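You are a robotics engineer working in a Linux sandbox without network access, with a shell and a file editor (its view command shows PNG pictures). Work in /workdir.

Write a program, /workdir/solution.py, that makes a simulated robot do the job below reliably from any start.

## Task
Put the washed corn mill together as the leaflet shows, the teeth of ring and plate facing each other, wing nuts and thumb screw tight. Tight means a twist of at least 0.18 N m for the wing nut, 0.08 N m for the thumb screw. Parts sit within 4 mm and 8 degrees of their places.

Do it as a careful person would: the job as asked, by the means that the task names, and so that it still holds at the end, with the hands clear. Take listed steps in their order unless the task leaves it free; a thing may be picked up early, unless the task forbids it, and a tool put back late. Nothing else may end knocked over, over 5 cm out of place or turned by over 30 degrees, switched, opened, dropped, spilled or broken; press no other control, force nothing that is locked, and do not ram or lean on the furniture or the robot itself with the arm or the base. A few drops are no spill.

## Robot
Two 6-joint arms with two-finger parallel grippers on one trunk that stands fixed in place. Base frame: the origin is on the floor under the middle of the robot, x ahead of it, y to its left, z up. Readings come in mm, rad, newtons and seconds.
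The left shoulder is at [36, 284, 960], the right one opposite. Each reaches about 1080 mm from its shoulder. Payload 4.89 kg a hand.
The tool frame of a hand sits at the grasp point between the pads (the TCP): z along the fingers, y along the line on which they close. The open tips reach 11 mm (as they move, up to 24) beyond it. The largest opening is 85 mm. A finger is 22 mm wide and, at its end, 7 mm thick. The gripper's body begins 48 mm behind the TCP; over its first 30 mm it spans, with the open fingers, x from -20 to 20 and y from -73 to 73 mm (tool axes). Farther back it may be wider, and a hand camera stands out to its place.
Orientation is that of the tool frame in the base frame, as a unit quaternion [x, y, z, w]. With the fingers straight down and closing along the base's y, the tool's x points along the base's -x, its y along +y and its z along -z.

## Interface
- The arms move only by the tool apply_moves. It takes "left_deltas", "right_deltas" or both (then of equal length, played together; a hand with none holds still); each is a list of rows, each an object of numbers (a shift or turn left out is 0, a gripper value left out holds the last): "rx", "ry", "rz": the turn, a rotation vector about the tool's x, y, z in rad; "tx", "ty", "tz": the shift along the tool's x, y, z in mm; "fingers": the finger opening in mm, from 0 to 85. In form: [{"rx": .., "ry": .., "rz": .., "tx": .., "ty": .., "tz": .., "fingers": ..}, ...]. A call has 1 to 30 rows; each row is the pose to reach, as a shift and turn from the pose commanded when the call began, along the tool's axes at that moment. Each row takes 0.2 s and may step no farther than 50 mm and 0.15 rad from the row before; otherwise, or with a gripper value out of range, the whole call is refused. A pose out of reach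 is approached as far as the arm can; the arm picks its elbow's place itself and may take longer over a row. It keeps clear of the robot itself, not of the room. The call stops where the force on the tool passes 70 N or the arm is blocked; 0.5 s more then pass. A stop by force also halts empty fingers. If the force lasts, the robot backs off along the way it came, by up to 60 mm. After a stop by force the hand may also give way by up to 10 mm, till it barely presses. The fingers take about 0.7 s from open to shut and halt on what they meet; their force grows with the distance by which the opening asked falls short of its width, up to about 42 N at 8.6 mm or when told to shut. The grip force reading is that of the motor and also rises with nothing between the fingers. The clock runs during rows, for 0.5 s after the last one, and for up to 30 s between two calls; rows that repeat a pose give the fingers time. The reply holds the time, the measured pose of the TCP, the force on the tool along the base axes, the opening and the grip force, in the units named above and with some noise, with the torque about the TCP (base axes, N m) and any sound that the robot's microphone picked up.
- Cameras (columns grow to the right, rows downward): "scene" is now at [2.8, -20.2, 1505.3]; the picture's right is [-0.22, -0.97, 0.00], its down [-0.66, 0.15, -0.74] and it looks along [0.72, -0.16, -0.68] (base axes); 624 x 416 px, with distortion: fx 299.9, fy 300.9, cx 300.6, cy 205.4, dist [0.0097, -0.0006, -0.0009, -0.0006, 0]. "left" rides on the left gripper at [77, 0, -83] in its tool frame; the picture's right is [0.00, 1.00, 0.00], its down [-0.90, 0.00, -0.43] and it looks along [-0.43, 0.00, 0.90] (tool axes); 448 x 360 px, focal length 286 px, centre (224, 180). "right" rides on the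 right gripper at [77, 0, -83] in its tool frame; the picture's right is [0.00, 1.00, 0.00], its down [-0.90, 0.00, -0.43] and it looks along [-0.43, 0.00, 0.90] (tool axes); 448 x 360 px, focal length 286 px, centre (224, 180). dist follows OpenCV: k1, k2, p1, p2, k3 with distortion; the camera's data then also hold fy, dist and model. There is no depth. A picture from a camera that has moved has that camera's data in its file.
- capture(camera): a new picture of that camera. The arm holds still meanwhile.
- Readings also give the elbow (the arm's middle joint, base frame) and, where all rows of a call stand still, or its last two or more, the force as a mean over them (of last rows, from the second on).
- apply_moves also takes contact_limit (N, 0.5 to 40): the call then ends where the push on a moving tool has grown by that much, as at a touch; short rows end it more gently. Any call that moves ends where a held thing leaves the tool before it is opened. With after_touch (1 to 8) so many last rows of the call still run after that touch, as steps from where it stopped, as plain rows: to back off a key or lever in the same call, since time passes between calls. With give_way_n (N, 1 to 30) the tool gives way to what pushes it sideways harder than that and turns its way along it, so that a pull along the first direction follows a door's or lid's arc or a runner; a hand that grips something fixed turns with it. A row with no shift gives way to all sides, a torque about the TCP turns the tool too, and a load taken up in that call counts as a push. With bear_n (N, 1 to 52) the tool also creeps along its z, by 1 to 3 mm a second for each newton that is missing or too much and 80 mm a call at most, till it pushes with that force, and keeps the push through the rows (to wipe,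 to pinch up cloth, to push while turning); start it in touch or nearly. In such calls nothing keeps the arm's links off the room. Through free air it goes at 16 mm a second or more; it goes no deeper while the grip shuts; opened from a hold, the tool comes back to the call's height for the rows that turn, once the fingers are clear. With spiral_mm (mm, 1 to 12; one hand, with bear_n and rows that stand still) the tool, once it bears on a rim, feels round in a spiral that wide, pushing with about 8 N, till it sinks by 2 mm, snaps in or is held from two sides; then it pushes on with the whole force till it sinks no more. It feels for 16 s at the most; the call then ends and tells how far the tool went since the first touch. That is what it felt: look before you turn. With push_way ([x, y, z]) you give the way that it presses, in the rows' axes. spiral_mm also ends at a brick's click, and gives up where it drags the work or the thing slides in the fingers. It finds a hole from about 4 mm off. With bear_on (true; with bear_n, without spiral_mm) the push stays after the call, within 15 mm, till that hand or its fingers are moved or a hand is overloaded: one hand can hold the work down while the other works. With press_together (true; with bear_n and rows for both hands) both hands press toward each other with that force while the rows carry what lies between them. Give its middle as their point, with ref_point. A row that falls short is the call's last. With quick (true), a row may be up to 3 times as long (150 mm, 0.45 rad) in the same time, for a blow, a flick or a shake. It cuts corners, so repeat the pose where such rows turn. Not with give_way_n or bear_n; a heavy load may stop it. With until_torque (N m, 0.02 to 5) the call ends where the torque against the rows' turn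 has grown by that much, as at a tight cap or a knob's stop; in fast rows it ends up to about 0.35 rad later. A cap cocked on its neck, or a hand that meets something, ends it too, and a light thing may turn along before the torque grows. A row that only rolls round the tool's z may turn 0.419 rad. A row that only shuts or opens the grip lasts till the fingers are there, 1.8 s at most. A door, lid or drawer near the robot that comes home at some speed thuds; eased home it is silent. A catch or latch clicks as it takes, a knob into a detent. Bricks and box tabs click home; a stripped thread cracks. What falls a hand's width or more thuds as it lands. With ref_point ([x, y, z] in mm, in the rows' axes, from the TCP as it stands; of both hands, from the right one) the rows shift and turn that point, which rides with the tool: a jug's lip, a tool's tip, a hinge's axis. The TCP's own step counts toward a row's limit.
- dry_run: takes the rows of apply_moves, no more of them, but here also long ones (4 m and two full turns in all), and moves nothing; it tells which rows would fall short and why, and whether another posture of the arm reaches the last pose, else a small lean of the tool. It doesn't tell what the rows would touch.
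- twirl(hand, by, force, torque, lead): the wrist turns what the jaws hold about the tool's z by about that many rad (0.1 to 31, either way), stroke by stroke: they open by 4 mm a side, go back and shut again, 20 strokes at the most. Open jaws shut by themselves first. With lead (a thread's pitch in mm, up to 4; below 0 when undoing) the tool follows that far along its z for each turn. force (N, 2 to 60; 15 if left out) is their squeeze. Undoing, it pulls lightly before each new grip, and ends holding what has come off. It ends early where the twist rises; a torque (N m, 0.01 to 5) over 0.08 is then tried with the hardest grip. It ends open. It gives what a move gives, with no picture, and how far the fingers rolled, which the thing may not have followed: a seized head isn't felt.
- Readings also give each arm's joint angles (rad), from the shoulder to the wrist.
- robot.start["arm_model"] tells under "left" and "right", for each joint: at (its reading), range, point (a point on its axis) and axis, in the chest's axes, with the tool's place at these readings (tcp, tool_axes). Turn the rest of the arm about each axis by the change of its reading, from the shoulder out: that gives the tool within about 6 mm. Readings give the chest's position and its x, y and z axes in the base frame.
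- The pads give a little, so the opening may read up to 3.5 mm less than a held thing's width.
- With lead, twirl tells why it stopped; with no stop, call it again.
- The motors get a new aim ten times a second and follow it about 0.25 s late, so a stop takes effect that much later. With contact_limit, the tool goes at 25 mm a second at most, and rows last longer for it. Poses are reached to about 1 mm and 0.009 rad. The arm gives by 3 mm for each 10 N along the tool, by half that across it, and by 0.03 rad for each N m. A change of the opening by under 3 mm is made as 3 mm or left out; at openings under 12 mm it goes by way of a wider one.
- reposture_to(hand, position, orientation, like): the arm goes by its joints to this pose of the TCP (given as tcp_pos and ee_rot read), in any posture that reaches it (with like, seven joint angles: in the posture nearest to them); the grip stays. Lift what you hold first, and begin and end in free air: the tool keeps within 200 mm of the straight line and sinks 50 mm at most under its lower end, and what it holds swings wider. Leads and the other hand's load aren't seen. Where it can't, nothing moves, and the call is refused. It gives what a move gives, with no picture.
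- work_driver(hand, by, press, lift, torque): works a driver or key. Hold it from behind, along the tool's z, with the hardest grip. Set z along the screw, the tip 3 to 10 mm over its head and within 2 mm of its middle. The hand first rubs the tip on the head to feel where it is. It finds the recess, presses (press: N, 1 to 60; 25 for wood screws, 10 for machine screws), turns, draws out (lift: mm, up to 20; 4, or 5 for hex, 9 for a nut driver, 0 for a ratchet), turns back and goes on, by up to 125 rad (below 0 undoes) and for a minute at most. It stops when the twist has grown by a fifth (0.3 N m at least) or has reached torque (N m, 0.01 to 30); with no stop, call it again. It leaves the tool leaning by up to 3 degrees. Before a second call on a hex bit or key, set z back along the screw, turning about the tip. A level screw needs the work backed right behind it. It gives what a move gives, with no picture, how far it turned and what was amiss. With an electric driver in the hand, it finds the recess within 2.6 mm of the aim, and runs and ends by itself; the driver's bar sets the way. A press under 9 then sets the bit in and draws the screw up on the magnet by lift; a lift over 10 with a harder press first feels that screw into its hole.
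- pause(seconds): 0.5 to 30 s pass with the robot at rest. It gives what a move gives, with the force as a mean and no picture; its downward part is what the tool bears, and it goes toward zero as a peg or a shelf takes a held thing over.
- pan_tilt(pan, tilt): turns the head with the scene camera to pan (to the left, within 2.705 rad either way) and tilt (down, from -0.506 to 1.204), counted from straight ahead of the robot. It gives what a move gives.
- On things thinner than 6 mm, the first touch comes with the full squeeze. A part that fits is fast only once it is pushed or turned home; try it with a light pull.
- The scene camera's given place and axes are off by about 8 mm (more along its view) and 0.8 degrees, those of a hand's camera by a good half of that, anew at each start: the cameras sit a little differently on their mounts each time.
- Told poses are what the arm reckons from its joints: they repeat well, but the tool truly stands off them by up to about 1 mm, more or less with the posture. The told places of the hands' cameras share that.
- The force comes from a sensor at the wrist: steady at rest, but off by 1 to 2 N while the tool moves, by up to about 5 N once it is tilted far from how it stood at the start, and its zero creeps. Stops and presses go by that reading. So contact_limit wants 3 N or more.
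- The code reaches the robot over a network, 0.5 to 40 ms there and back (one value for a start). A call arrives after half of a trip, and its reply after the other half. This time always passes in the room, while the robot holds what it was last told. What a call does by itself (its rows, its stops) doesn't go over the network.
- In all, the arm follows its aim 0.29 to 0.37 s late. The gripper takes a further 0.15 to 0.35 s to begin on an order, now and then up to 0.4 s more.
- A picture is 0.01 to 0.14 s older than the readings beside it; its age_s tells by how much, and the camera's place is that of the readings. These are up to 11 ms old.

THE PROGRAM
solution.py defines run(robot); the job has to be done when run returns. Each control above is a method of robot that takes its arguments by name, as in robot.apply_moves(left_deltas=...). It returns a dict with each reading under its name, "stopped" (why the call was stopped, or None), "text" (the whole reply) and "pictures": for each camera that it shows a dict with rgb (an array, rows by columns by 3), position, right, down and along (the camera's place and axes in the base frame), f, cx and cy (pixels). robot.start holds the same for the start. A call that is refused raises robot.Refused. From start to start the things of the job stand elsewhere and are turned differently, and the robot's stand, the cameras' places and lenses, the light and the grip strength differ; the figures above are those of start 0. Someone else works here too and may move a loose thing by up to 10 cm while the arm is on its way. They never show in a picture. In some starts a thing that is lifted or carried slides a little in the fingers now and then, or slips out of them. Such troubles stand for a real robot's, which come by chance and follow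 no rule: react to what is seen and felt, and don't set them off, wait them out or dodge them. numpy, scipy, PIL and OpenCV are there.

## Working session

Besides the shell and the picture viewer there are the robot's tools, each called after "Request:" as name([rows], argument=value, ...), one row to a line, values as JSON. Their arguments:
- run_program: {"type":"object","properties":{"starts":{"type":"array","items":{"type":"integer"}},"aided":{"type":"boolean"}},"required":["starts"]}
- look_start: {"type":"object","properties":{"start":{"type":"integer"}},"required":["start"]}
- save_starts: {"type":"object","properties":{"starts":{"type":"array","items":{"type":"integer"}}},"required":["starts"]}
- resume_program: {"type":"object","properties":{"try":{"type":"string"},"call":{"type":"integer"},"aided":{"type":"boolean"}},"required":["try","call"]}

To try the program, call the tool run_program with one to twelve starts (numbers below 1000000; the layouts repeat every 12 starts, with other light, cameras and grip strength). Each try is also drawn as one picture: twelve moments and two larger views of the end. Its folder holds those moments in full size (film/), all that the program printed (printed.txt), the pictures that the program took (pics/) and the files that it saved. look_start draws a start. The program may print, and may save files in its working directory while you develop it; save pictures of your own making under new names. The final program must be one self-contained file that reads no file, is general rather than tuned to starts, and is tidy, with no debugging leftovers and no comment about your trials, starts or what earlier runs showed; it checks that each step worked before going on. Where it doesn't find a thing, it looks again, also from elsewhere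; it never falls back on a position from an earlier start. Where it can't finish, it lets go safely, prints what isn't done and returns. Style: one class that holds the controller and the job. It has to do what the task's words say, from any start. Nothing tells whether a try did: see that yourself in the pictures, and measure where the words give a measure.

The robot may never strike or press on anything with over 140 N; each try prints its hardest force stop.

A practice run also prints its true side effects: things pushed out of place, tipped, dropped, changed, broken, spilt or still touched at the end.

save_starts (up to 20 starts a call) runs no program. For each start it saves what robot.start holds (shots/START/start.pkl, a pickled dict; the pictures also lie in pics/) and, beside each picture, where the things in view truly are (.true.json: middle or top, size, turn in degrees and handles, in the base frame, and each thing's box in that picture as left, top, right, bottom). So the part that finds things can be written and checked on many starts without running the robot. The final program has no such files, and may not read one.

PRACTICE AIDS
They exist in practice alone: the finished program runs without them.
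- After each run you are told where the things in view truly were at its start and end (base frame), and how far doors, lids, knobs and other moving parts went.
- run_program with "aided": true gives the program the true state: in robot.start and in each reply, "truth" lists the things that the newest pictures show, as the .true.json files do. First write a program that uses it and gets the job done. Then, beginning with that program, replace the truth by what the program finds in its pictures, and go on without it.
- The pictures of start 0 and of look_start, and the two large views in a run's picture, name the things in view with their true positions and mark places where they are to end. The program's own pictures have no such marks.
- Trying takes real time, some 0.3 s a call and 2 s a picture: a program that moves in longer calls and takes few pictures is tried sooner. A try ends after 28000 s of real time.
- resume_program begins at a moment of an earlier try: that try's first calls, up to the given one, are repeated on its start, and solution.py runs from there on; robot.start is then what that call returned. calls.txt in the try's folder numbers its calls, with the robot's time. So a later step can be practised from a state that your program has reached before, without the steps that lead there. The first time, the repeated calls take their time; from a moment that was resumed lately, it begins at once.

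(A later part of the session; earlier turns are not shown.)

Request:
run_program(starts=[84,85,86,87,88], aided=true)

```text
start 84: the program ran to its end; ended at 2086 s after 897 calls; force stops 0; side effects: none; picture: runs/031_start84/film.png
truly, at the start (base frame, mm): feed auger middle [774.0, 169.0, 756.0], turned 88.0 degrees; grinding ring middle [673.0, -9.0, 777.0], turned -90.0 degrees; grinding plate middle [889.0, 70.0, 754.0], turned 106.0 degrees; brass collar middle [649.0, -161.0, 759.0], turned -79.0 degrees; yoke middle [863.0, 186.0, 758.0], turned 142.0 degrees; crank middle [925.0, -359.0, 830.0], turned -90.0 degrees; hopper middle [777.0, -514.0, 778.0], turned -175.0 degrees; wooden hopper lid middle [864.0, -239.0, 757.0], turned 17.0 degrees; small enamel cup middle [769.0, -6.0, 757.0], turned -33.0 degrees; wing nut middle [716.0, -281.0, 747.0], turned -5.0 degrees; wing nut middle [872.0, -399.0, 747.0], turned 33.0 degrees; thumb screw middle [937.0, -430.0, 746.0], turned 126.0 degrees
truly, at the end (base frame, mm): grinding ring middle [880.0, -26.0, 889.0], turned -90.0 degrees; grinding plate middle [880.0, -12.0, 889.0], turned -90.0 degrees; brass collar middle [880.0, 5.0, 888.0], turned -90.0 degrees; yoke middle [880.0, 42.0, 884.0], turned -90.0 degrees; nylon spacer middle [880.0, -141.0, 889.0], turned -90.0 degrees; crank middle [880.0, -188.0, 845.0], turned -90.0 degrees; hopper middle [880.0, -75.0, 954.0], turned -9.0 degrees; wooden hopper lid middle [880.0, -75.0, 1002.0], turned -21.0 degrees; small enamel cup middle [880.0, -9.0, 769.0], turned 26.0 degrees; wing nut middle [932.0, 28.0, 886.0], turned 69.0 degrees; wing nut middle [828.0, 28.0, 886.0], turned 175.0 degrees; thumb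 screw middle [880.0, -158.0, 919.0], turned 107.0 degrees

start 85: the program ran to its end; ended at 1694 s after 717 calls; force stops 0; side effects: none; picture: runs/031_start85/film.png
truly, at the start (base frame, mm): feed auger middle [676.0, 335.0, 764.0], turned -90.0 degrees; grinding ring middle [673.0, 191.0, 777.0], turned -90.0 degrees; grinding plate middle [653.0, -95.0, 757.0], turned -3.0 degrees; brass collar middle [744.0, 15.0, 751.0], turned -14.0 degrees; yoke middle [882.0, 390.0, 758.0], turned 117.0 degrees; nylon spacer middle [747.0, 368.0, 753.0], turned -175.0 degrees; crank middle [925.0, -159.0, 830.0], turned -90.0 degrees; hopper middle [833.0, -215.0, 778.0], turned -96.0 degrees; wooden hopper lid middle [935.0, 0.0, 757.0], turned 108.0 degrees; small enamel cup middle [774.0, 251.0, 757.0], turned -86.0 degrees; wing nut middle [745.0, 165.0, 747.0], turned -64.0 degrees; wing nut middle [631.0, -243.0, 747.0], turned 172.0 degrees; thumb screw middle [730.0, -123.0, 746.0], turned 42.0 degrees
truly, at the end (base frame, mm): grinding ring middle [880.0, 173.0, 889.0], turned -90.0 degrees; grinding plate middle [880.0, 188.0, 888.0], turned -90.0 degrees; brass collar middle [880.0, 205.0, 888.0], turned 90.0 degrees; yoke middle [881.0, 241.0, 884.0], turned -90.0 degrees; nylon spacer middle [880.0, 59.0, 889.0], turned 90.0 degrees; crank middle [881.0, 12.0, 845.0], turned -89.0 degrees; hopper middle [880.0, 125.0, 954.0], turned 9.0 degrees; wooden hopper lid middle [880.0, 124.0, 1002.0], turned -175.0 degrees; small enamel cup middle [881.0, 190.0, 769.0], turned 33.0 degrees; wing nut middle [828.0, 228.0, 886.0], turned 71.0 degrees; wing nut middle [932.0, 228.0, 886.0], turned -9.0 degrees; thumb screw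 middle [879.0, 41.0, 919.0], turned -87.0 degrees

start 86: the program ran to its end; ended at 1764 s after 767 calls; force stops 0; side effects: none; picture: runs/031_start86/film.png
truly, at the start (base frame, mm): feed auger middle [676.0, -65.0, 764.0], turned -90.0 degrees; grinding ring middle [673.0, -209.0, 777.0], turned -90.0 degrees; grinding plate middle [713.0, -331.0, 756.0], turned 180.0 degrees; brass collar middle [748.0, -146.0, 751.0], turned 13.0 degrees; yoke middle [877.0, -26.0, 758.0], turned 124.0 degrees; nylon spacer middle [790.0, -207.0, 753.0], turned -160.0 degrees; crank middle [925.0, -559.0, 830.0], turned -90.0 degrees; hopper middle [766.0, -593.0, 778.0], turned -107.0 degrees; wooden hopper lid middle [856.0, -446.0, 757.0], turned -90.0 degrees; small enamel cup middle [740.0, -37.0, 757.0], turned -14.0 degrees; wing nut middle [939.0, -462.0, 747.0], turned 86.0 degrees; wing nut middle [942.0, -422.0, 747.0], turned -168.0 degrees; thumb screw middle [870.0, -588.0, 746.0], turned 46.0 degrees
truly, at the end (base frame, mm): feed auger middle [880.0, -281.0, 889.0], turned -90.0 degrees; grinding ring middle [880.0, -227.0, 889.0], turned -90.0 degrees; grinding plate middle [880.0, -214.0, 888.0], turned -90.0 degrees; brass collar middle [880.0, -197.0, 888.0], turned -90.0 degrees; yoke middle [880.0, -158.0, 884.0], turned -90.0 degrees; nylon spacer middle [880.0, -341.0, 889.0], turned -90.0 degrees; crank middle [880.0, -387.0, 845.0], turned -90.0 degrees; hopper middle [880.0, -275.0, 954.0], turned -35.0 degrees; wooden hopper lid middle [880.0, -275.0, 1002.0], turned -90.0 degrees; small enamel cup middle [881.0, -209.0, 769.0], turned -73.0 degrees; wing nut middle [828.0, -172.0, 886.0], turned -3.0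 degrees; wing nut middle [932.0, -172.0, 886.0], turned 101.0 degrees; thumb screw middle [879.0, -358.0, 919.0], turned 90.0 degrees

start 87: the program ran to its end; ended at 1584 s after 885 calls; force stops 0; side effects: none; picture: runs/031_start87/film.png
truly, at the start (base frame, mm): feed auger middle [704.0, -54.0, 764.0], turned 175.0 degrees; grinding ring middle [673.0, -109.0, 777.0], turned -90.0 degrees; grinding plate middle [673.0, 69.0, 776.0], turned -173.0 degrees; brass collar middle [604.0, 39.0, 750.0], turned -58.0 degrees; yoke middle [780.0, 121.0, 758.0], turned 54.0 degrees; nylon spacer middle [628.0, -222.0, 753.0], turned 106.0 degrees; crank middle [925.0, -459.0, 830.0], turned -90.0 degrees; hopper middle [741.0, -451.0, 778.0], turned 108.0 degrees; wooden hopper lid middle [868.0, -311.0, 757.0], turned 180.0 degrees; small enamel cup middle [947.0, -20.0, 757.0], turned -98.0 degrees; wing nut middle [617.0, -167.0, 747.0], turned -133.0 degrees; wing nut middle [722.0, -217.0, 747.0], turned 128.0 degrees; thumb screw middle [839.0, -545.0, 746.0], turned -50.0 degrees
truly, at the end (base frame, mm): feed auger middle [880.0, -157.0, 889.0], turned 90.0 degrees; grinding ring middle [880.0, -127.0, 889.0], turned -90.0 degrees; grinding plate middle [880.0, -114.0, 888.0], turned -90.0 degrees; brass collar middle [880.0, -97.0, 888.0], turned -90.0 degrees; yoke middle [781.0, 69.0, 758.0], turned -90.0 degrees; nylon spacer middle [628.0, -222.0, 753.0], turned 106.0 degrees; crank middle [925.0, -459.0, 830.0], turned -90.0 degrees; hopper middle [741.0, -451.0, 778.0], turned 108.0 degrees; wooden hopper lid middle [868.0, -311.0, 757.0], turned 180.0 degrees; small enamel cup middle [947.0, -20.0, 757.0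], turned -98.0 degrees; wing nut middle [617.0, -167.0, 747.0], turned -133.0 degrees; wing nut middle [722.0, -217.0, 747.0], turned 128.0 degrees; thumb screw middle [839.0, -545.0, 746.0], turned -50.0 degrees

start 88: the program ran to its end; ended at 1692 s after 767 calls; force stops 0; side effects: none; picture: runs/031_start88/film.png
truly, at the start (base frame, mm): feed auger middle [351.0, 564.0, 764.0], turned -49.0 degrees; grinding ring middle [517.0, 435.0, 777.0], turned -45.0 degrees; grinding plate middle [639.0, 336.0, 759.0], turned -50.0 degrees; brass collar middle [548.0, 527.0, 751.0], turned -11.0 degrees; yoke middle [611.0, 724.0, 758.0], turned 85.0 degrees; nylon spacer middle [865.0, 213.0, 753.0], turned 70.0 degrees; crank middle [943.0, 365.0, 830.0], turned -45.0 degrees; hopper middle [841.0, 491.0, 778.0], turned -54.0 degrees; wooden hopper lid middle [760.0, 364.0, 757.0], turned -89.0 degrees; small enamel cup middle [488.0, 587.0, 757.0], turned -35.0 degrees; wing nut middle [647.0, 419.0, 747.0], turned -52.0 degrees; wing nut middle [578.0, 359.0, 755.0], turned -96.0 degrees; thumb screw middle [794.0, 122.0, 746.0], turned -51.0 degrees; new brass impeller middle [226.0, 764.0, 752.0], turned -45.0 degrees
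truly, at the end (base frame, mm): grinding ring middle [676.0, 568.0, 889.0], turned -45.0 degrees; grinding plate middle [667.0, 578.0, 888.0], turned -45.0 degrees; brass collar middle [654.0, 590.0, 888.0], turned -45.0 degrees; yoke middle [627.0, 616.0, 884.0], turned -45.0 degrees; nylon spacer middle [757.0, 487.0, 889.0], turned -45.0 degrees; crank middle [790.0, 455.0, 845.0], turned -45.0 degrees; hopper middle [710.0, 534.0, 954.0], turned 33.0 degrees; wooden hopper lid middle [709.0, 533.0, 1002.0], turned -42.0 degrees; small enamel cup middle [665.0, 581.0, 769.0], turned 103.0 degrees; wing nut middle [601.0, 570.0, 886.0], turned 116.0 degrees; wing nut middle [675.0, 643.0, 886.0], turned 9.0 degrees; thumb screw middle [769.0, 475.0, 919.0], turned 135.0 degrees
```

```bash
cd /workdir && cat w/sum.sh w/seg.sh; w/sum.sh 031 | cut -c1-220
```

```text
#!/bin/bash
for d in /workdir/runs/$1*; do echo "== ${d##*/} $(grep checkpoint $d/log.txt | tail -1 | cut -c14-)"; awk '/^#####/{p=$2} /checkpoint/{c=$3} /^Setback|^Giving|^Not done|put together|Error|rather|no route|passed its|thud|hidden/{print "  " p "@" c ": " substr($0,1,90)}' $d/log.txt | sed 's/Setback: the //' | head -${2:-10}; done
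#!/bin/bash
# seg.sh 030_73 from_ck to_ck [pattern] [width]
awk -v a=$2 -v b=$3 '/== checkpoint/{c=$3; if(c>=a&&c<b) printf "[%s] ",c" p"$9; next} c>=a&&c<b' /workdir/runs/${1%_*}_start${1#*_}/log.txt | grep -E "${4:-.}" | grep -v "changed by as much\|absent" | sed -E 's/([0-9]\.[0-9][0-9])[0-9]+/\1/g; s/\.([] ])/\1/g; s/-0([] ])/0\1/g' | cut -c1-${5:-170}
== 031_start84  888 clock 2054.6 cpu 207 pic 133 MB 276
  collar@179: collar slipped out of the fingers.
  wing@464: wing nut has turned in the fingers.
  wing@486: wing nut slipped out of the fingers.
  cup@888: The mill is put together.
== 031_start85  706 clock 1658.2 cpu 160 pic 114 MB 273
  crank@501:  no route [-0.7 -0.5 2.1 1.6 1.57 0.] [-0.01 0.94 0.91 1.83 0.73 1.53] [True, np.False_]
  cup@685:  in hand hidden
  cup@706: The mill is put together.
== 031_start86  755 clock 1722.3 cpu 155 pic 118 MB 276
  wing@229: wing nut slipped out of the fingers.
  wing@356: wing nut slipped out of the fingers.
  cup@729:  in hand hidden
  cup@755: The mill is put together.
== 031_start87  875 clock 1558.4 cpu 100 pic 102 MB 259
  collar@246: hand was held up.
  collar@266: hand was held up.
  yoke@328: yoke does not go in.
  yoke@468: yoke does not go in.
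  yoke@608: yoke does not go in.
  yoke@749: yoke does not go in.
  yoke@875: Giving up: dev limit.
  yoke@875: Not done: yoke, wing nut, wing nut, spacer, crank, thumb screw, hopper, lid, cup
== 031_start88  758 clock 1658.4 cpu 155 pic 110 MB 279
  @:  rather collar than thumb screw 0.45
  @:  rather collar than thumb screw 0.45
  @:  rather collar than thumb screw 0.34
  @:  rather collar than thumb screw 0.33
  cup@731:  in hand hidden
  cup@731:  in hand hidden
  cup@758: The mill is put together.
```

```bash
cd /workdir && head -30 runs/031_start87/log.txt | cut -c1-170; w/seg.sh 031_87 0 130 | cut -c1-200 | head -70
```

```text
right [0.6 0.62 0.6 0.65 0.6] [879.83 -130.84 740.58 -0. -0. -0.] [-3.17 -0.62 3.93 0.16 -0.05 0.13]
left [0.64 0.62 0.65 0.62] [879.92 -130.85 740.53 -0. 0. -0.] [-1.74 -0.01 -3.35 -0.18 -0.06 -0.06]
found cup [0.63] at [66.6 110.9 17.2] up [0.02 0.01 1.] err [-0.2 -0.1 0.7]
found lid [0.52] at [-11.5 -180.5 17.2] up [0. 0.01 1.] err [-0. -0.4 0.8]
found crank [0.25] at [46.1 -328.7 89.5] up [0. 0.02 1.] err [0.2 -0.7 0.1]
found hopper [0.64] at [-138.1 -321.2 38.] up [-0. -0. 1.] err [0. -0.7 0.6]
found ring [0.53] at [-206.5 21.7 36.7] up [0. 1. -0.] err [0.5 0.4 0.2]
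found yoke [0.67] at [-100.4 251.9 17.7] up [-0.01 -0.01 1.] err [0.2 0.3 0.2]
found auger [0.36] at [-188.7 77.3 21.5] up [1. -0. -0.07] err [-12.5 1. -1.9]
found plate [0.5] at [-207.2 199.8 36.7] up [1. 0.03 -0.01] err [0.3 0.5 1.2]
found spacer [0.72] at [-252.6 -91.7 12.6] up [1. 0. 0.01] err [-0.9 0.1 0.2]
found wing nut [0.65] at [-263.2 -36.8 7.9] up [0.01 1. -0.02] err [-0.3 0. 1.5]
found wing nut [0.57] at [-158.2 -86.7 6.9] up [0.27 0.96 -0.03] err [-0.5 -0.2 0.4]
found thumb screw [0.55] at [-40. -415.3 5.8] up [-0.18 0.97 -0.17]
found collar [0.31] at [-277. 169.1 10.4] up [-0.26 0.97 0.03] err [-0.7 -0.1 0.9]
##### auger
== checkpoint 44 clock 94.4 cpu 39 pic 0 MB 242
 tumbled 0.28 0.36 230
examined auger 2 0.36 at [-151.8 72. 16.4] up [-0.97 0.08 0.22] err [24.3 -4.4 -7.]
 tumbled 0.31 0.34 234
examined auger 2 0.34 at [-151.2 75.1 17.8] up [-0.23 0.95 0.2] err [25. -1.3 -5.7]
 plan l 1.8 w14 ox0 d11.0 | lean6 az-4 s1 c6.0 | lean30 az169 s1 c3.5
 pre-grasp 0.56 0.46 [-0.24 -0.24 -0.06] [-0.03 -0.01 -0.44] at [-151.4 74.9 17.7] up [-0.23 0.95 0.2] err [24.7 -1.6 -5.8]
 at grasp [-0.37 -0.22 -0.93 -0. 0. -0.] [0.2 0.4 0.5]
 closed 14 14.1 39.9 [0.3 -0.1 0.4]
 lifted 13.7 [0.1 -0.3 -2.6] [0.08 0.16 -0.02]
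 in hand 0.55 0.55 [0.05 -0.26 0.05] [0.09 0.01 0.05] at [-29.6 144.7 171.2] up [-0.69 0.72 0.] err [0.7 -26. -0.2]
 in hand 0.58 0.58 [0. 0. 0.] [-0. -0. -0.] at [-0.1 114.5 149.] up [-0.69 0.72 -0.] err [0.1 -26.4 -0.5]
 drift [-0.27 -0.61 0.26] clearance 0
 in hand 0.59 0.59 [0. 0. -0.] [-0. 0. 0.] at [-0.3 38.9 150.] up [-0.69 0.72 -0.] err [0.7 -26. -0.5]
right [0.6 0.62 0.6 0.65 0.6] [879.83 -130.84 740.58 0 0 0] [-3.17 -0.62 3.93 0.16 -0.05 0.13]
left [0.64 0.62 0.65 0.62] [879.92 -130.85 740.53 0 0 0] [-1.74 -0.01 -3.35 -0.18 -0.06 -0.06]
found cup [0.63] at [66.6 110.9 17.2] up [0.02 0.01 1] err [-0.2 -0.1 0.7]
found lid [0.52] at [-11.5 -180.5 17.2] up [0 0.01 1] err [0 -0.4 0.8]
found crank [0.25] at [46.1 -328.7 89.5] up [0 0.02 1] err [0.2 -0.7 0.1]
found hopper [0.64] at [-138.1 -321.2 38] up [0 0 1] err [0 -0.7 0.6]
found ring [0.53] at [-206.5 21.7 36.7] up [0 1 0] err [0.5 0.4 0.2]
found yoke [0.67] at [-100.4 251.9 17.7] up [-0.01 -0.01 1] err [0.2 0.3 0.2]
found auger [0.36] at [-188.7 77.3 21.5] up [1 0 -0.07] err [-12.5 1 -1.9]
found plate [0.5] at [-207.2 199.8 36.7] up [1 0.03 -0.01] err [0.3 0.5 1.2]
found spacer [0.72] at [-252.6 -91.7 12.6] up [1 0 0.01] err [-0.9 0.1 0.2]
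found wing nut [0.65] at [-263.2 -36.8 7.9] up [0.01 1 -0.02] err [-0.3 0 1.5]
found wing nut [0.57] at [-158.2 -86.7 6.9] up [0.27 0.96 -0.03] err [-0.5 -0.2 0.4]
found thumb screw [0.55] at [-40 -415.3 5.8] up [-0.18 0.97 -0.17]
found collar [0.31] at [-277 169.1 10.4] up [-0.26 0.97 0.03] err [-0.7 -0.1 0.9]
##### auger
[44 p0]  tumbled 0.28 0.36 230
examined auger 2 0.36 at [-151.8 72 16.4] up [-0.97 0.08 0.22] err [24.3 -4.4 -7]
 tumbled 0.31 0.34 234
examined auger 2 0.34 at [-151.2 75.1 17.8] up [-0.23 0.95 0.2] err [25 -1.3 -5.7]
 plan l 1.8 w14 ox0 d11.0 | lean6 az-4 s1 c6.0 | lean30 az169 s1 c3.5
 pre-grasp 0.56 0.46 [-0.24 -0.24 -0.06] [-0.03 -0.01 -0.44] at [-151.4 74.9 17.7] up [-0.23 0.95 0.2] err [24.7 -1.6 -5.8]
 at grasp [-0.37 -0.22 -0.93 0 0 0] [0.2 0.4 0.5]
 closed 14 14.1 39.9 [0.3 -0.1 0.4]
 lifted 13.7 [0.1 -0.3 -2.6] [0.08 0.16 -0.02]
 in hand 0.55 0.55 [0.05 -0.26 0.05] [0.09 0.01 0.05] at [-29.6 144.7 171.2] up [-0.69 0.72 0] err [0.7 -26 -0.2]
 in hand 0.58 0.58 [0 0 0] [0 0 0] at [-0.1 114.5 149] up [-0.69 0.72 0] err [0.1 -26.4 -0.5]
 drift [-0.27 -0.61 0.26] clearance 0
 in hand 0.59 0.59 [0 0 0] [0 0 0] at [-0.3 38.9 150] up [-0.69 0.72 0] err [0.7 -26 -0.5]
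 drift [-0.43 -0.42 0.04] clearance 0
 pushed [0 0] gap 1.8 skew 0.1 [0.83 0 0.24] [0.2 -0.1 -2.5]
[73 p8]  inspect 2 0.39 0.39 mill 0.62 [0.09 7.3 -0.73] [-0.07 0 -0.01] at [0.1 -46.2 148.8] up [-0.69 0.72 0] err [-0.1 -20 0.3]
 plan l 2.2 w14 ox0 d11.0 | lean30 az169 s1 c6.0 | lean30 az169 s1 c3.5
 pre-grasp 0.65 0.05 [-0.41 0.45 0.05] [0.02 0 0.04] at [-0.3 -45.8 148.8] up [-0.69 0.72 0] err [-0.5 -19.6 0.4]
 at grasp [0.06 0.22 -0.46 0 0 0] [0.1 -0.6 0.4]
 closed 14 14.1 39.7 [1.5 -0.1 1.8]
 lifted 13.7 [-0.2 -1.1 -2.6] [0.29 -0.01 0.12]
 in hand 0.28 0.5 [7.31 0.9 2.77] [0.17 -2.98 0.85] at [-31 137.8 160.7] up [-0.69 0.72 0.05] err [0.3 -26.9 -2.8]
 in hand 0.52 0.52 [0 0 0] [0 0 0] at [0.3 107.6 146.8] up [-0.69 0.72 0.05] err [0.5 -26.2 -2.7]
 drift [-0.1 -1.2 -0.57] clearance 0
 in hand 0.51 0.51 [0 0 0] [0 0 0] at [-0.7 38.8 149.6] up [-0.69 0.72 0] err [-0.6 -27 -0.9]
 drift [-1.24 -0.21 -0.72] clearance 0
 pushed [0 0] gap 88.4 skew 0.1 [-0.16 0 0.24] [0.5 0.1 -1.7]
 in hand 0.51 0.51 [0 0 0] [0 0 0] at [-1.8 37.4 149.4] up [-0.69 0.72 0] err [0.2 -26.4 -1.1]
 drift [-1.15 -0.15 -0.65] clearance 0
 pushed [0 0] gap 88.5 skew 0.1 [-0.05 0 0.07] [0.5 0 -2.1]
 pushed [-1.2 0] gap 88.7 skew 0.1 [0.23 0 0.62] [0.1 0 -2.7]
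 pushed [1.2 0] gap 88.3 skew 0.1 [0.37 0 -0.28] [0.4 -0.1 -2.8]
 pushed [0 -1.2] gap 88.1 skew 0.1 [0.2 0 -1.31] [0 -0.7 -2.7]
 pushed [0 1.2] gap 88.5 skew 0.1 [0 0 -1.05] [0.8 -0.3 -2.2]
 pushed [-1.2 -1.2] gap 88.1 skew 0.1 [0.68 0 -1.56] [0.6 0.6 -2.8]
 pushed [-1.2 1.2] gap 88.6 skew 0.1 [0.58 0 -0.5] [0.5 0.2 -2.5]
 pushed [1.2 -1.2] gap 87.6 skew 0.1 [0.93 0 -1.56] [0.4 0.1 -2.4]
 in hand 0.53 0.53 [-0.16 -0.25 -0.12] [0.03 0 -0.18] at [1.3 36.7 147.6] up [-0.69 0.72 0] err [1.3 -27.1 -1.9]
 drift [-0.94 -0.3 -0.58] clearance 0
 pushed [1.2 1.2] gap 88.7 skew 0.7 [0.65 0 -0.62] [0.9 -0.2 -3]
 pushed [-2.4 0] gap 88.9 skew 1.0 [0.95 0 -0.96] [0.8 -0.5 -2.6]
 pushed [2.4 0] gap 36.1 skew 0.3 [-0.41 0 2.04] [-0.3 1.6 2.2]
 pushed [-2.4 -1.2] gap 0.2 skew 1.4 [0.34 0 -0.7] [-0.6 -0.3 -3.1]
```

```bash
cd /workdir && cat src/b_models.py src/d_vision.py
```

```text
# ------------------------------------------------------------------------- the mill and its parts

TABLE_TOP = 740.0
AXIS = 149.8  # the height of the barrel's axis
STUD_X, STUD_Y, STUD_FOOT, STUD_TOP = 52.2, 58.6, AXIS - 24.4, AXIS - 3.3
THROAT_Y, THROAT_TOP = -45.1, AXIS + 41.4
RACK_X, RACK_TOP, BOARD_TOP = -205.1, 7.6, 10.3
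RING_DROP = 12.5  # how much lower the ring hangs on the shaft than on its spigot
LEAFLET_LEAN = 0.47
WORK_AREA = np.arange(-290, 280, 3), np.arange(-540, 530, 3)
ROUND_THE_MILL = (95, 55), (150, 50), (205, 50), (265, 55)  # azimuths and leans to look from, in degrees
ON_THE_MILL = np.arange(-90, 91, 5), np.arange(-190, 170, 5), np.arange(60, 300, 5)
PERCHED = 55.0  # a part whose middle is higher than this does not lie on the table
SAFE_AREA = np.array([(-170, -400), (30, 300)])  # what falls here stays on the table and in reach
SCAN_POINTS = np.array([(-180, -90, 0), (-180, -270, 0), (-180, -450, 0), (50, -430, 0), (50, -220, 0),
                        (-180, 90, 0), (-180, 270, 0), (50, 300, 0), (50, 130, 0)], float)
FLOORS = (((RACK_X - 32.7, RACK_X + 32.7), (-348.3, 270.9), (0, RACK_TOP)),  # rack
          ((-64.9, 64.9), (-119.7, 85.7), (0, BOARD_TOP)),                   # mill's board
          ((20.2, 69), (-314.6, -255.2), (0, 7.6)))                          # foot of crank stand


def room_boxes(leaflet):
    """What stands round the mill's end of the table, as (pose, low, high) in the bench frame."""
    level = pose()
    stairs = shift((0, -369, 577)) @ turn(0.574 * X)
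    pump_leaflet = shift((142, 386, 0)) @ turn(LEAFLET_LEAN * Y)
    boxes = [(level, (-295, -548, -740), (520, 915, 0)),          # table
             (level, (-360, 950, -740), (600, 1500, 1200)),       # side wall
             (level, (-250, 535, 0), (40, 900, 175)),             # pump
             (level, (-215, 363, 0), (5, 540, 26)),               # tray and impeller
             (pump_leaflet, (0, -215, 0), (12, 215, 305)),
             (leaflet, (-10, -222, 0), (12, 222, 310)),
             (stairs, (-101, -1500, -3), (600, 1500, 400)),       # stringers
             (stairs, (-250, -1500, 105), (600, 1500, 1200))]     # treads and railing
    boxes += [(level, *np.transpose(spans)) for spans in FLOORS]
    return (np.array([inverse(b[0]) for b in boxes]), np.array([b[1] for b in boxes], float),
            np.array([b[2] for b in boxes], float))


def mill_body():
    on_axis = (0, AXIS)
    column = [((-89.6, 20), (-38.4, 20)), ((-73.7, 48.5), (-48.4, 48.5)),
              ((-70.1, 100), (-44.4, 100)), ((-76.3, 128.2), (-28.5, 128.2))]
    pieces = [rod(1, (-84, 7.1), 37, "steel", on_axis, bore=33),
              rod(1, (-90.5, -5.9), 45.8, "steel", on_axis, bore=35, floor=7),
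              rod(1, (-5.9, 0), 61.7, "steel", on_axis, bore=35),
              rod(1, (-105.1, -90), 27.6, "steel", on_axis, bore=14.7),
              rod(2, (AXIS + 12, THROAT_TOP), 42, "steel", (0, THROAT_Y), bore=31),
              block((-37.9, 37.9), (-98.1, -30.8), (9, 20), "steel", 1),
              block(*FLOORS[1], "pine"), rod(2, (BOARD_TOP, 14.3), 60, "pine", (0, 21), bore=51)]
    pieces += [slab(0, (-9, 9), low + high, "steel") for low, high in itertools.pairwise(column)]
    for s in (1, -1):
        pieces += [block((s * 44.1, s * 60.4), (-10, 70), (AXIS - 33.7, STUD_FOOT), "steel", 1),
                   block((s * 22, s * 60.4), (-13.4, -0.7), (AXIS - 33.7, AXIS - 6.5), "steel", 1),
                   rod(2, (STUD_FOOT, STUD_TOP), 5.4, "steel", (s * STUD_X, STUD_Y))]
    return solid(pieces, 2)


def stands():
    """The drying rack with its slots and cradles, and the stands for crank and hopper."""
    pieces = [block(*FLOORS[0], "pine"), block(*FLOORS[2], "pine"),
              rod(2, (RACK_TOP, 19), 15.4, "pine", (RACK_X, -325.6), bore=7),
              block((34.5, 54.7), (-273.5, -258.5), (7, 147), "pine"),
              rod(1, (-312.3, -273), 13.7, "pine", (44.6, 135.4)),
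              rod(2, (0, 20), 58, "pine", (-86, -319.5), bore=32)]
    pieces += [block((RACK_X - 16, RACK_X + 16), (y - 2.4, y + 2.4), (RACK_TOP, 21), "pine")
               for y in (28.3, 14.9, -37.2, -49.5)]
    chocks = (((15, 22.7), (18, 25), 13), ((15, 22.7), (-47, -40), 13), ((12, 18), (152, 203), 12),
              ((8, 14), (-105, -89), 11), ((9, 15), (-157, -145), 11))
    pieces += [block(RACK_X + s * np.array(xs), ys, (RACK_TOP, top), "pine")
               for xs, ys, top in chocks for s in (1, -1)]
    return solid(pieces, 2.5)


def grip(at, across, width, play=4.0, cost=0.0, rough=False):
    """A place to hold a part by; its middle may lie up to `play` beside that of the pads. A rough
    grip is good enough to move a part on the table, but not to seat it."""
    return SimpleNamespace(at=np.array(at, float), across=across, width=width, play=play, cost=cost,
                           rough=rough)


def rough(at, across, width, play=0.0):
    return grip(at, across, width, play, cost=6, rough=True)


def slanting_grips(shape, angles):
    """Rough grips from corner to corner of a part that lies with its y axis upright."""
    for angle in angles:
        across = spin(1, angle * DEG) @ X
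        along = shape.corners @ across
        ends = np.array([shape.corners[np.abs(along - end) < 0.3].mean(axis=0)
                         for end in (along.min(), along.max())]) * (1, 0, 1)
        offset = norm(np.cross(ends[1] - ends[0], across)) / 2
        if offset < 9.5:
            yield grip(ends.mean(axis=0), across, np.ptp(along), 9.5 - offset, 5 + offset / 3, True)


def kind_of(name, pieces, rests, grips, round_=False, twins=(), spacing=1.5, teeth=0, handy=1, slants=(),
            brinks=()):
    """A kind of part. Rests are the directions in it that can point up while it lies still; the
    first `handy` ones are those to lay it down in. Let go at the tilt of a brink (degrees), it tips
    into one of them. Twins are the half turns that leave it looking the same, teeth the side of z
    that has them."""
    shape = solid(pieces, spacing)
    cell = np.sqrt(shape.radius) / 3.2
    return SimpleNamespace(name=name, shape=shape, cell=cell, points=thin_out(skin(shape), 0.8 * cell),
                           coarse=thin_out(skin(shape), 1.6 * cell), grasps=None,
                           paint=pieces[0].paint, paints={p.paint for p in pieces} - {None},
                           rests=unit(rests), grips=grips + list(slanting_grips(shape, slants)),
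                           round=round_, teeth=teeth, handy=handy,
                           brinks=[direction(0, tilt * DEG) for tilt in brinks],
                           twins=[pose()] + [turn(np.pi * axis) for axis in twins])


def part_kinds():
    wing = [(6, 2.3), (17, 9.5), (17, 19), (15.5, 20.6), (8.4, 20.6), (6, 13)]
    yield kind_of("auger", [rod(2, (-97, -95.5, 95.5, 97), (11, 14, 14, 11), "steel"),
                         rod(2, (-30.5, 56.5), 19, "steel"), rod(2, (-24, 50), 25, None),
                         rod(2, (-21, -20), 31.6, None), rod(2, (46, 47), 31.6, None)],
               [X], [grip((0, 0, 76), X, 14, 0), grip((0, 0, -50), X, 14, 8, cost=2), rough((0, 0, -80), X, 14)],
               round_=True, spacing=2)
    yield kind_of("ring", [rod(2, (0, 6.6), 58, "iron", bore=39.6)], [X, Z, -Z],
               [grip((0, 0, 3.3), X, 58, 9.5), rough((22.7, 0, 3.3), X, 12.6), rough((24.4, 0, 3.3), Z, 6.6)],
               round_=True, teeth=1)
    yield kind_of("plate", [rod(2, (0, 6.6), 58, "iron", bore=16.4),
                         rod(2, (6.6, 18.5), 24, "iron", bore=16.4)],
               [Z, X, (0.47, 0, -0.88), -Z, (1, 0, 0.3), (1, 0, -0.3)],
               [grip((0, 0, 3.3), X, 58, 8), grip((0, 0, 13), X, 24, 8), rough((23, 0, 3.3), Z, 6.6)],
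               round_=True, teeth=-1, handy=2)
    yield kind_of("collar", [rod(2, (-7.8, 7.8), 21.8, "brass", bore=15)], [X, Z],
               [grip((0, 0, 0), X, 21.8, 7), grip((0, 0, 0), Z, 15.6, cost=2)], round_=True, twins=[X], spacing=1,
               slants=(25, 50))
    yield kind_of("yoke", [block((-64.2, 64.2), (-10.8, 10.8), (0, 8.8), "steel"),
                        block((-10.7, 10.7), (-8.7, 8.7), (6, 36.7), "steel", 1.3),
                        rod(1, (-12.3, 30.8), 7.2, "steel", (0, 24)),
                        rod(1, (8.7, 14.1), 15.7, "brass", (0, 24)),
                        rod(1, (30.8, 40), 21.3, "brass", (0, 24))]
               + [rod(2, (8, 8.81), 7.3, "steel", (s * STUD_X, 0)) for s in (1, -1)],
               [Z, (0, 1, 0.1), (0, -0.4, 0.9), (0, -0.6, -0.8), (0.46, 0, -0.89), (-0.46, 0, -0.89)],
               [grip((0, 0, 25), X, 21.4), grip((0, 35.4, 24), X, 21.3, cost=2)]
               + [grip((x, 0, z), Y, 21.6, 0, abs(x) / 9) for x in (27, -27, 42, -42) for z in (6, 8.5)]
               + [rough((x, 0, 4.4), Z, 8.8) for x in (26, -26, 44, -44)]
               + [grip((x, 0, 8.5), spin(2, skew) @ Y, 21.6 + 27 * abs(skew), 0, 3 + 5 * abs(skew), True)
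                  for x in (29, -29) for skew in np.linspace(-0.45, 0.45, 6)])
    yield kind_of("wing nut", [rod(2, (0, 11.7), 15, "brass", bore=6.4)]
               + [slab(1, (-1.8, 1.8), [(s * x, z) for x, z in wing], "brass") for s in (1, -1)],
               [Y, Z, -Z, (0, 0.87, -0.5), (0.34, 0.93, 0.1), (-0.34, 0.93, 0.1)],
               [grip((0, 0, 14.3), X, 34, 8)], twins=[Z], spacing=1, handy=2, slants=(20, 40, 55, 90, -55, -40, -20))
    yield kind_of("spacer", [rod(2, (-6.1, 6.1), 27.2, "nylon", bore=16.5)], [X, Z],
               [grip((0, 0, 0), X, 27.2, 8), grip((0, 0, 0), Z, 12.2, cost=2)], round_=True, twins=[X], spacing=1,
               slants=(20, 40, 60))
    yield kind_of("crank", [rod(1, (-70.5, -52.3, -24.6, -3.7), (18.2, 25.4, 23.8, 15.8), "red",
                             (0, -100)),
                         rod(1, (-9.7, 9.7), 26, "steel", bore=16),
                         rod(2, (9, 23.9), 15.8, "steel", bore=8.3),
                         block((-6.4, 6.4), (-1, 7), (-100, -10), "steel", 1),
                         rod(1, (-3.7, 6.5), 20, "steel", (0, -100))],
               [(0, -1, 0.033), (1, 0, -0.03), (-1, 0, -0.03)],
               [grip((0, 0, 0), spin(1, roll * DEG) @ X, 26) for roll in (0, 11, -11)]
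               + [grip((0, -6, 0), X, 26, cost=0.3)]
               + [rough((0, -40, -100), across, 24.6) for across in (X, Z)]
               + [rough((0, 3, -62), X, 12.8), rough((0, 3, -50), Y, 8)])
    yield kind_of("thumb screw", [block((-11.7, 11.7), (-2.4, 2.4), (3.6, 19), "brass", 0.8),
                               rod(2, (0, 3.2), 12.4, "brass"), rod(2, (-9.4, 0), 5.3, "steel")],
               [(0, 0.97, -0.23), (0, 0.94, 0.34), (0.35, 0.92, -0.15), (-0.35, 0.92, -0.15), Z],
               [grip((0, 0, 10), X, 23.6, 9)], twins=[Z], spacing=1, slants=(30, 60, 80, -80, -60, -30))
    yield kind_of("hopper", [rod(2, (15, 61.4), (40, 97.8), "steel", bore=(23.8, 92)),
                          rod(2, (0, 15), 30, "steel", bore=23.8),
                          rod(2, (61.4, 76), 97.8, "steel", bore=92)],
               [Z, -Z, (0.87, 0, 0.48)], [grip((46.8, 0, 69), X, 4.2), rough((0, 0, 6), X, 30, 7)],
               brinks=(80, 100), round_=True, spacing=2)
    yield kind_of("lid", [rod(2, (7.7, 12.5), 99.8, "red"), rod(2, (0, 7.7), 88, "red"),
                       rod(2, (12.5, 20), 17.8, "red"),
                       rod(2, (20, 23, 33.6, 35.6), (17.8, 23.6, 23.6, 18.6), "red")],
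               [Z, -Z, (0.5, 0, -0.87)], [grip((0, 0, 28.3), X, 23.6), rough((37, 0, 6.25), Z, 12.5, 7)],
               brinks=(25, 40, 55), round_=True, spacing=2)
    yield kind_of("cup", [rod(2, (0, 35.2), (46.7, 60.4), "blue", bore=(42.8, 57), floor=3)],
               [Z, -Z, (0.98, 0, 0.19)],
               [grip((0, 0, 33), X, 60), rough((0, 0, 17.6), Z, 35.2), rough((0, 0, 9), X, 54, 7)],
               brinks=(20, 100), round_=True)


MILL, STANDS = mill_body(), stands()
KINDS = {part.name: part for part in part_kinds()}
SEARCH_ORDER = ("cup", "lid", "crank", "hopper", "ring", "yoke", "auger", "plate", "spacer",
                "wing nut", "thumb screw", "collar")
RING_IN_RACK = frame(Y, Z, (RACK_X - 1, 18.4, 36.6))
STANDS_HOLD = {"crank": shift((44.6, -299.4, 134.8)) @ turn(0.02 * X), "ring": RING_IN_RACK}


# A threaded part is started this deep. It is run down by fingers that stand `fork` apart, with
# their tips `low` over its base, and tightened to its twist (N m) with the tips `high` over it.
NUT_THREAD = SimpleNamespace(started=5.3, pitch=1.0, fork=22.0, low=9.0, high=14.0, twist=0.18)
SCREW_THREAD = SimpleNamespace(started=2.7, pitch=1.0, fork=18.0, low=8.0, high=8.0, twist=0.08)


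def leaflet_steps():
    """The parts in the leaflet's order. Each has its seat and the way out of it, in the frame of
    the bench or of the part that it sits on, and the length over which it is guided there."""
    def part(name, seat, out, guided, clear=0.0, on=None, thread=None):
        return SimpleNamespace(kind=KINDS[name], seat=seat, out=out, guided=guided, on=on,
                               clear=max(clear, guided) + 10, thread=thread,
                               pose=None, last_seen=None, dead_ends=[], fell=False,
                               fitted=False, tight=thread is None, steps=0)

    def on_axis(y, sag=0.3):
        return frame(Y, Z, (0, y, AXIS - sag))

    crank = part("crank", shift((0, -127, AXIS - 0.3)), -Y, 33.2)
    hopper = part("hopper", shift((0, THROAT_Y, THROAT_TOP - 15)), Z, 15)
    return [part("auger", on_axis(-53.5), Y, 85, clear=158),
            part("ring", on_axis(0), Y, 7.1, clear=43.5),
            part("plate", on_axis(7.5, 0.9), Y, 36),
            part("collar", on_axis(33.8, 0.9), Y, 17.5),
            part("yoke", shift((0, STUD_Y, STUD_FOOT)), Z, 21.1),
            *[part("wing nut", shift((s * STUD_X, STUD_Y, STUD_FOOT + 8.8)), Z, 12.3, thread=NUT_THREAD)
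              for s in (1, -1)],
            part("spacer", on_axis(-111.2), -Y, 45.4),
            crank,
            part("thumb screw", shift(23.9 * Z), Z, 9.4, on=crank, thread=SCREW_THREAD),
            hopper,
            part("lid", shift(68.3 * Z), Z, 7.7, on=hopper),
            part("cup", shift((0, 21, BOARD_TOP)), Z, 4)]


# ---------------------------------------------------------------------------------------- vision

LIKE_ENOUGH, PLAINLY_LIKE = 0.17, 0.33  # likenesses
SHOWN_ENOUGH, STILL_THERE = 0.25, 0.37  # shares of an outline


def make_view(data):
    """A picture without distortion, with its camera."""
    matrix = np.array([[data["f"], 0, data["cx"] - 0.5],
                       [0, data.get("fy", data["f"]), data["cy"] - 0.5], [0, 0, 1]])
    rgb = np.asarray(data["rgb"], np.float32)
    if data.get("dist") is not None:
        rgb = cv2.undistort(rgb, matrix, np.asarray(data["dist"], float))
    axes = Rotation.from_matrix(np.c_[data["right"], data["down"], data["along"]]).as_matrix()
    return SimpleNamespace(image=cv2.GaussianBlur(rgb, (0, 0), 0.6), matrix=matrix,
                           pose=pose(axes, data["position"]), hand=None, known=None)
< truncated lines 244-443 >
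... 9e3)
            cv2.fillConvexPoly(mask, cv2.convexHull(pixels.round().astype(np.int32)), 1)
    return cv2.dilate(mask, np.ones((2 * grow + 1,) * 2, np.uint8)) > 0


def bodies(shape, where):
    return [apply(where, piece.corners) for piece in shape.pieces]


def read_paints(view, bench, room):
    """Notes in a view where loose parts can show, and how much each pixel looks like a paint."""
    tiles = grid_of(np.arange(-276, 300, 100), np.arange(-532, 500, 100), [0]).reshape(-1, 1, 3)
    hiding = [apply(inverse(local), corners_of(low[None], high[None]))
              for local, low, high in list(zip(*room))[2:6]]
    fingers = [c for finger in finger_poses(view.opening) for c in bodies(FINGER, view.tool @ finger)]
    view.table = cover(view, apply(bench, tiles + BOX_CORNERS * (100, 100, 0)))
    view.table &= ~cover(view, [apply(bench, corners) for corners in hiding] + fingers, 2)
    view.free = view.table & ~cover(view, [apply(bench, piece.corners) for piece in MILL.pieces + STANDS.pieces
                                           if piece.middle[2] > 25 or piece.paint != "pine"], 2)
    red, green, blue = np.log(view.image + 6).transpose(2, 0, 1)
    ruddy, golden = red - green, green - blue
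    wood = view.free & (red - blue > 0.15) & (green > 3.7) & (ruddy < 0.5)
    wood_ruddy, wood_golden, wood_light = (
        [np.median(channel[wood]) for channel in (ruddy, golden, green)] if wood.sum() > 2000
        else (0.25, 0.3, 4.7))
    yellow = golden - ruddy - min(wood_golden - wood_ruddy, 0.17)
    grey = (0.55 * (wood_ruddy + wood_golden) - ruddy - golden) / 0.1
    glint = np.minimum((0.4 * wood_ruddy - ruddy) / 0.04, (yellow - 0.1) / 0.06)
    paints = {"steel": grey,
              "iron": np.maximum(grey, np.minimum((wood_light - 0.7 - green) / 0.2, grey + 2.5)),
              "nylon": np.minimum(grey, (green - wood_light + 0.1) / 0.2),
              "brass": np.maximum((yellow - 0.33) / 0.1, glint),
              "red": np.minimum((ruddy - wood_ruddy - 0.14) / 0.08, (-yellow - 0.05) / 0.06)}
    paints = {paint: np.minimum(value, (golden + 0.25) / 0.1) for paint, value in paints.items()}
    paints["blue"] = (-0.2 - golden) / 0.15
    view.paints = {paint: np.clip(0.5 + 0.5 * value, 0, 1).astype(np.float32)
                   for paint, value in paints.items()}


def mask_known(view, items):
    """Masks known solids in a view. In front of them only a vivid paint not their own still tells."""
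    view.free &= ~cover(view, [body for item in items for body in bodies(*item)], 2)
    for paint in ("brass", "red", "blue"):
        own = [apply(where, piece.corners) for shape, where in items
               for piece in shape.pieces if piece.paint == paint]
        view.free |= view.table & (view.paints[paint] > 0.7) & ~cover(view, own, 3)


def evidence(view, kind):
    """Per pixel: 1 where it has one of a part's paints, -1 where not, 0 where that can't be told."""
    painted = np.max([view.paints[paint] for paint in kind.paints], axis=0)
    return (2 * painted - 1) * view.free


def likely_spots(kind, views, places, count, possible=True):
    """Where, in a grid of places, most of a part's main paint shows."""
    total, weights, rows = 0.0, 0.2, places.reshape(len(places), -1, 3)
    for view in views:
        pixels = project(view, rows)
        weight = sample(view.free.astype(np.float32), pixels) * in_picture(view, pixels)
        weight *= unit(view.pose[:3, 3] - rows)[..., 2] ** 4
        total, weights = total + weight * sample(view.paints[kind.paint], pixels), weights + weight
    blur = kind.shape.radius / 3 / norm(places[1, 0, 0] - places[0, 0, 0])
    heat, spots = gaussian_filter((total / weights).reshape(places.shape[:3]), blur) * possible, []
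    while len(spots) < count and heat.max() > 0.06:
        spots.append(places[np.unravel_index(heat.argmax(), heat.shape)])
        heat[norm(places - spots[-1]) < min(1.3 * kind.shape.radius, 55)] = 0
    return spots


def best_views(views, spot, radius, count=3):
    """Near, steep and unhindered views of a spot that differ in their direction."""
    around = spot + grid_of(*[np.linspace(-0.7, 0.7, 5) * radius] * 2, [0])[:, :, 0]
    if not views:
        return []
    sights, worth = unit([view.pose[:3, 3] - spot for view in views]), []
    for view, sight in zip(views, sights):
        pixels = project(view, around)
        shown = np.mean(sample(view.free.astype(np.float32), pixels) * in_picture(view, pixels))
        worth.append(shown ** 2 * sight[2] / norm(view.pose[:3, 3] - spot) ** 2 * (shown > 0.35))
    worth, chosen = np.array(worth), []
    while len(chosen) < count and worth.max() > 0:
        chosen.append(views[worth.argmax()])
        worth *= np.minimum(norm(sights - sights[worth.argmax()]), 0.5)
    return chosen


def floor_under(bench, points):
    """The height of the table or board under each point."""
    low, high = np.transpose(FLOORS, (2, 0, 1))
    over = box_distance(apply(inverse(bench), points)[..., None, :2], low[:, :2], high[:, :2]) < 0
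    return bench[2, 3] + (over * high[:, 2]).max(axis=-1)


def set_on_floor(kind, where, bench):
    points = apply(where, kind.points)
    return shift((floor_under(bench, points) - points[:, 2]).max() * Z) @ where


def resting(kind, up, yaw, spot, bench):
    """A part's pose as it lies at a spot with one of its directions pointing up."""
    where = shift(spot) @ turn(yaw * Z) @ turn(swing(up, Z)) @ shift(-kind.shape.middle)
    return set_on_floor(kind, where, bench)


def difference(kind, a, b):
    """How far a part's rim moves from one pose to another, turns that don't show left aside."""
    middle = kind.shape.middle
    axes = slice(2, 3) if kind.round else slice(0, 3)
    turned = min(norm(((a @ twin)[:3, axes] - b[:3, axes]).T).max() for twin in kind.twins)
    return norm(apply(a, middle) - apply(b, middle)) + turned * kind.shape.radius


def distinct(kind, poses, count):
    """The first so many poses that differ from those before them."""
    chosen = []
    for where in poses:
        if len(chosen) == count:
            break
        if all(difference(kind, where, known) > 0.33 * kind.shape.radius for known in chosen):
            chosen.append(where)
    return chosen


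def patch_of(view, kind, places, cell):
    """For a grid of places: how much it speaks for a pose that the part's silhouette covers them."""
    pixels = project(view, places)
    soft = cv2.GaussianBlur(evidence(view, kind) + np.float32(0.35) * view.free, (0, 0), 0.4 * cell)
    return (sample(soft, pixels) + 0.05) * in_picture(view, pixels)


def guesses(kind, spot, views, bench, count):
    """Resting poses near a spot whose silhouettes best cover the part's paints."""
    cell, half = kind.cell, int(1.3 * kind.shape.radius / kind.cell)
    steps = np.arange(-half - half // 2, half + half // 2 + 1) * cell
    floor = spot + grid_of(steps, steps, [0])[:, :, 0]
    patches, found = [patch_of(view, kind, floor, cell) for view in views], []
    for up in kind.rests:
        yaws = 1 if kind.round and abs(up[2]) > 0.99 else 60 if kind.shape.radius > 65 else 24
        for yaw in np.arange(yaws) * 2 * np.pi / yaws:
            where, covered = resting(kind, up, yaw, spot, bench), 0.0
            for view, patch in zip(views, patches):
                eye = view.pose[:3, 3]
                rays = apply(where, kind.points) - eye
                cells = (eye - spot + rays * (spot[2] - eye[2]) / rays[:, 2:])[:, :2] / cell
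                silhouette = np.zeros((2 * half + 1,) * 2, np.float32)
                silhouette[tuple(np.clip(cells + half + 0.5, 0, 2 * half).astype(int).T)] = 1
                covered = covered + cv2.matchTemplate(patch, silhouette, cv2.TM_CCORR)
            row, column = np.unravel_index(covered.argmax(), covered.shape)
            found.append((covered.max(), up, yaw, floor[row + half, column + half]))
    return distinct(kind, (resting(kind, *lie, bench) for covered, *lie in
                           sorted(found, key=by_score, reverse=True) if covered > 0), count)


def tumbled_guesses(kind, spot, views, bench, count):
    """Like the guesses, but in any tilt. Random poses are shaken ever more gently, and the better
    ones are kept."""
    random, radius, height = np.random.default_rng(0), kind.shape.radius, spot[2] - bench[2, 3]
    cell = kind.cell * np.sqrt(len(kind.coarse) / 110)
    points = np.float32(thin_out(kind.points - kind.shape.middle, 0.8 * cell).T)
    half = int(2 * radius / cell)
    square = grid_of(*[np.arange(-half, half + 1) * cell] * 2, [0])[:, :, 0]
    screens = [frame(spot - view.pose[:3, 3], view.pose[:3, 1], spot) for view in views]
    patches = [patch_of(view, kind, apply(screen, square), cell) for view, screen in zip(views, screens)]

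    def covered(axes, offsets):
        cloud = np.float32(axes) @ points + np.float32(offsets)[..., None]
        lowest = height + cloud[:, 2].min(axis=1)
        total = -3 * (np.abs(lowest - np.clip(lowest, -1, BOARD_TOP if height < PERCHED else np.inf))
                      + np.maximum(norm(offsets) - radius, 0))
        for view, screen, patch in zip(views, screens, patches):
            local = np.float32(screen[:3, :3].T) @ cloud
            cells = local[:, :2] / (cell + local[:, 2:] * cell / norm(spot - view.pose[:3, 3]))
            cells = np.clip(cells + half + 0.5, 0, 2 * half).astype(int)
            silhouettes = np.zeros((len(cloud), *patch.shape), np.float32)
            silhouettes[np.arange(len(cloud))[:, None], cells[:, 0], cells[:, 1]] = 1
            total += np.tensordot(silhouettes, np.float32(patch))
        return total

    axes = Rotation.from_quat(random.normal(size=(300, 4))).as_matrix()
    offsets, scores = np.zeros((300, 3)), np.full(300, -np.inf)
    for shake in np.geomspace(0.3, 0.03, 60):
        trial = (Rotation.from_rotvec(random.normal(size=offsets.shape) * shake).as_matrix() @ axes,
                 offsets + random.normal(size=offsets.shape) * shake * radius * 0.6)
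        tried = covered(*trial)
        better = tried > scores
        axes[better], offsets[better], scores[better] = trial[0][better], trial[1][better], tried[better]
        kept = np.argsort(-scores)[:max(int(0.93 * len(scores)), 30)]
        axes, offsets, scores = axes[kept], offsets[kept], scores[kept]
    return distinct(kind, (pose(turned, spot + offset) @ shift(-kind.shape.middle)
                           for turned, offset in zip(axes, offsets)), count)


def fit_pose(shape, where, views, doubt, spreads, blockers=(), pivot=None):
    """Adjusts a solid's pose to pictures. The doubt is along and about the pivot's axes."""
    pivot = shift(apply(where, shape.middle)) if pivot is None else pivot
    rest = inverse(pivot) @ where

    def place(x, view):
        return inverse(view.pose) @ pivot @ small_move(x) @ rest

    sightings = [(view, shape, partial(place, view=view), blockers) for view in views]
    return pivot @ small_move(fit_edges(sightings, doubt, spreads)) @ rest


def stripes(kind, where, view):
    """How plainly the face of ring or plate that is turned to a camera shows teeth, 0 to 1."""
    front = apply(inverse(where), view.pose[:3, 3])[2] > 0
    angles = np.arange(192) * 2 * np.pi / 192
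    circle = np.c_[24.5 * np.cos(angles), 24.5 * np.sin(angles), np.full(192, 6.6 * front)]
    light = np.log(sample(view.image, project(view, apply(where, circle))[None])[0, :, 1] + 20)
    waves = np.abs((np.diff(light, append=light[0]) * np.exp(24j * angles)).reshape(6, -1).mean(axis=1))
    return float(np.clip(np.median(waves) / 0.03 - 0.3, 0, 1))


def likeness(kind, where, views, blockers=()):
    """How well a part at a pose explains pictures, by edges, paint and teeth."""
    middle = apply(where, kind.shape.middle)
    shared, total, teeth = 0.0, 1.0, []
    for view in views:
        scale = view.matrix[0, 0] / norm(view.pose[:3, 3] - middle)
        own = np.zeros(view.free.shape, np.uint8)
        pixels = project(view, apply(where, skin(kind.shape)))
        own[tuple(pixels[in_picture(view, pixels)].round().astype(int).T[::-1])] = 1
        own = cv2.morphologyEx(own, cv2.MORPH_CLOSE, np.ones((5, 5), np.uint8))
        around = cv2.dilate(own, np.ones((2 * int(10 * scale) + 1,) * 2, np.uint8)) * view.free > 0
        painted, masked, own = (evidence(view, kind)[around] + 1) / 2, own[~around].sum(), own[around] > 0
        shared, total = shared + 2 * painted[own].sum(), total + own.sum() + painted.sum() + 0.4 * masked
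        facing = unit(view.pose[:3, 3] - middle) @ where[:3, 2] * kind.teeth
        if abs(facing) > 0.4:
            teeth.append(abs(stripes(kind, where, view) - (facing < 0)))
    return (support(kind.shape, where, views, blockers) * shared / total
            * (0.5 + 0.5 * np.mean(teeth) if teeth else 1))


def spreads_for(shape):
    return (3, 2, 1.2, 0.8) if shape.radius < 25 else (5, 3, 2, 1.2, 0.8)


def recognise(kind, spot, views, bench, blockers, count=4, hunches=()):
    """The likeness and the pose of a part that is supposed to lie at a spot."""
    views, best = best_views(views, spot, kind.shape.radius), (0.0, None)
    for where in list(hunches) + guesses(kind, spot, views, bench, count) if views else ():
        lean = min(0.15, 4 / kind.shape.radius)
        where = fit_pose(kind.shape, where, views, (4, 4, 2, lean, lean, 0.2), spreads_for(kind.shape), blockers)
        best = max(best, (likeness(kind, where, views, blockers), where), key=by_score)
    return best


def settle(kind, starts, views, blockers, rate, shakes, flips=()):
    """The best rated pose that fits lead to: from some starts, then from the best one turned end
    for end about some of its axes, and shaken."""
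    random, shape = np.random.default_rng(0), kind.shape
    doubt = [0.06 * shape.radius + 2] * 3 + [0.15] * 3

    def fitted(start):
        where = fit_pose(shape, start, views, doubt, spreads_for(shape), blockers)
        return rate(where), where

    best = max(map(fitted, starts), key=by_score)
    heart = np.mean([piece.middle for piece in shape.pieces], axis=0)
    best = max([best] + [fitted(best[1] @ turn(np.pi * axis, heart)) for axis in flips], key=by_score)
    for _ in range(shakes):
        middle = shift(apply(best[1], shape.middle))
        shaken = middle @ small_move(random.normal(size=6) * doubt * random.uniform(0.3, 1.2))
        best = max(best, fitted(shaken @ inverse(middle) @ best[1]), key=by_score)
    return best


def recognise_tumbled(kind, spot, views, bench, blockers, hunches=()):
    """The likeness and the pose of a part that may lean or hang anyhow at a spot."""
    views = best_views(views, spot, kind.shape.radius)
    if not views:
        return 0.0, None
    return settle(kind, [*hunches, *tumbled_guesses(kind, spot, views, bench, 6)], views, blockers,
                  partial(likeness, kind, views=views, blockers=blockers), 10, (X, Y, Z))
```

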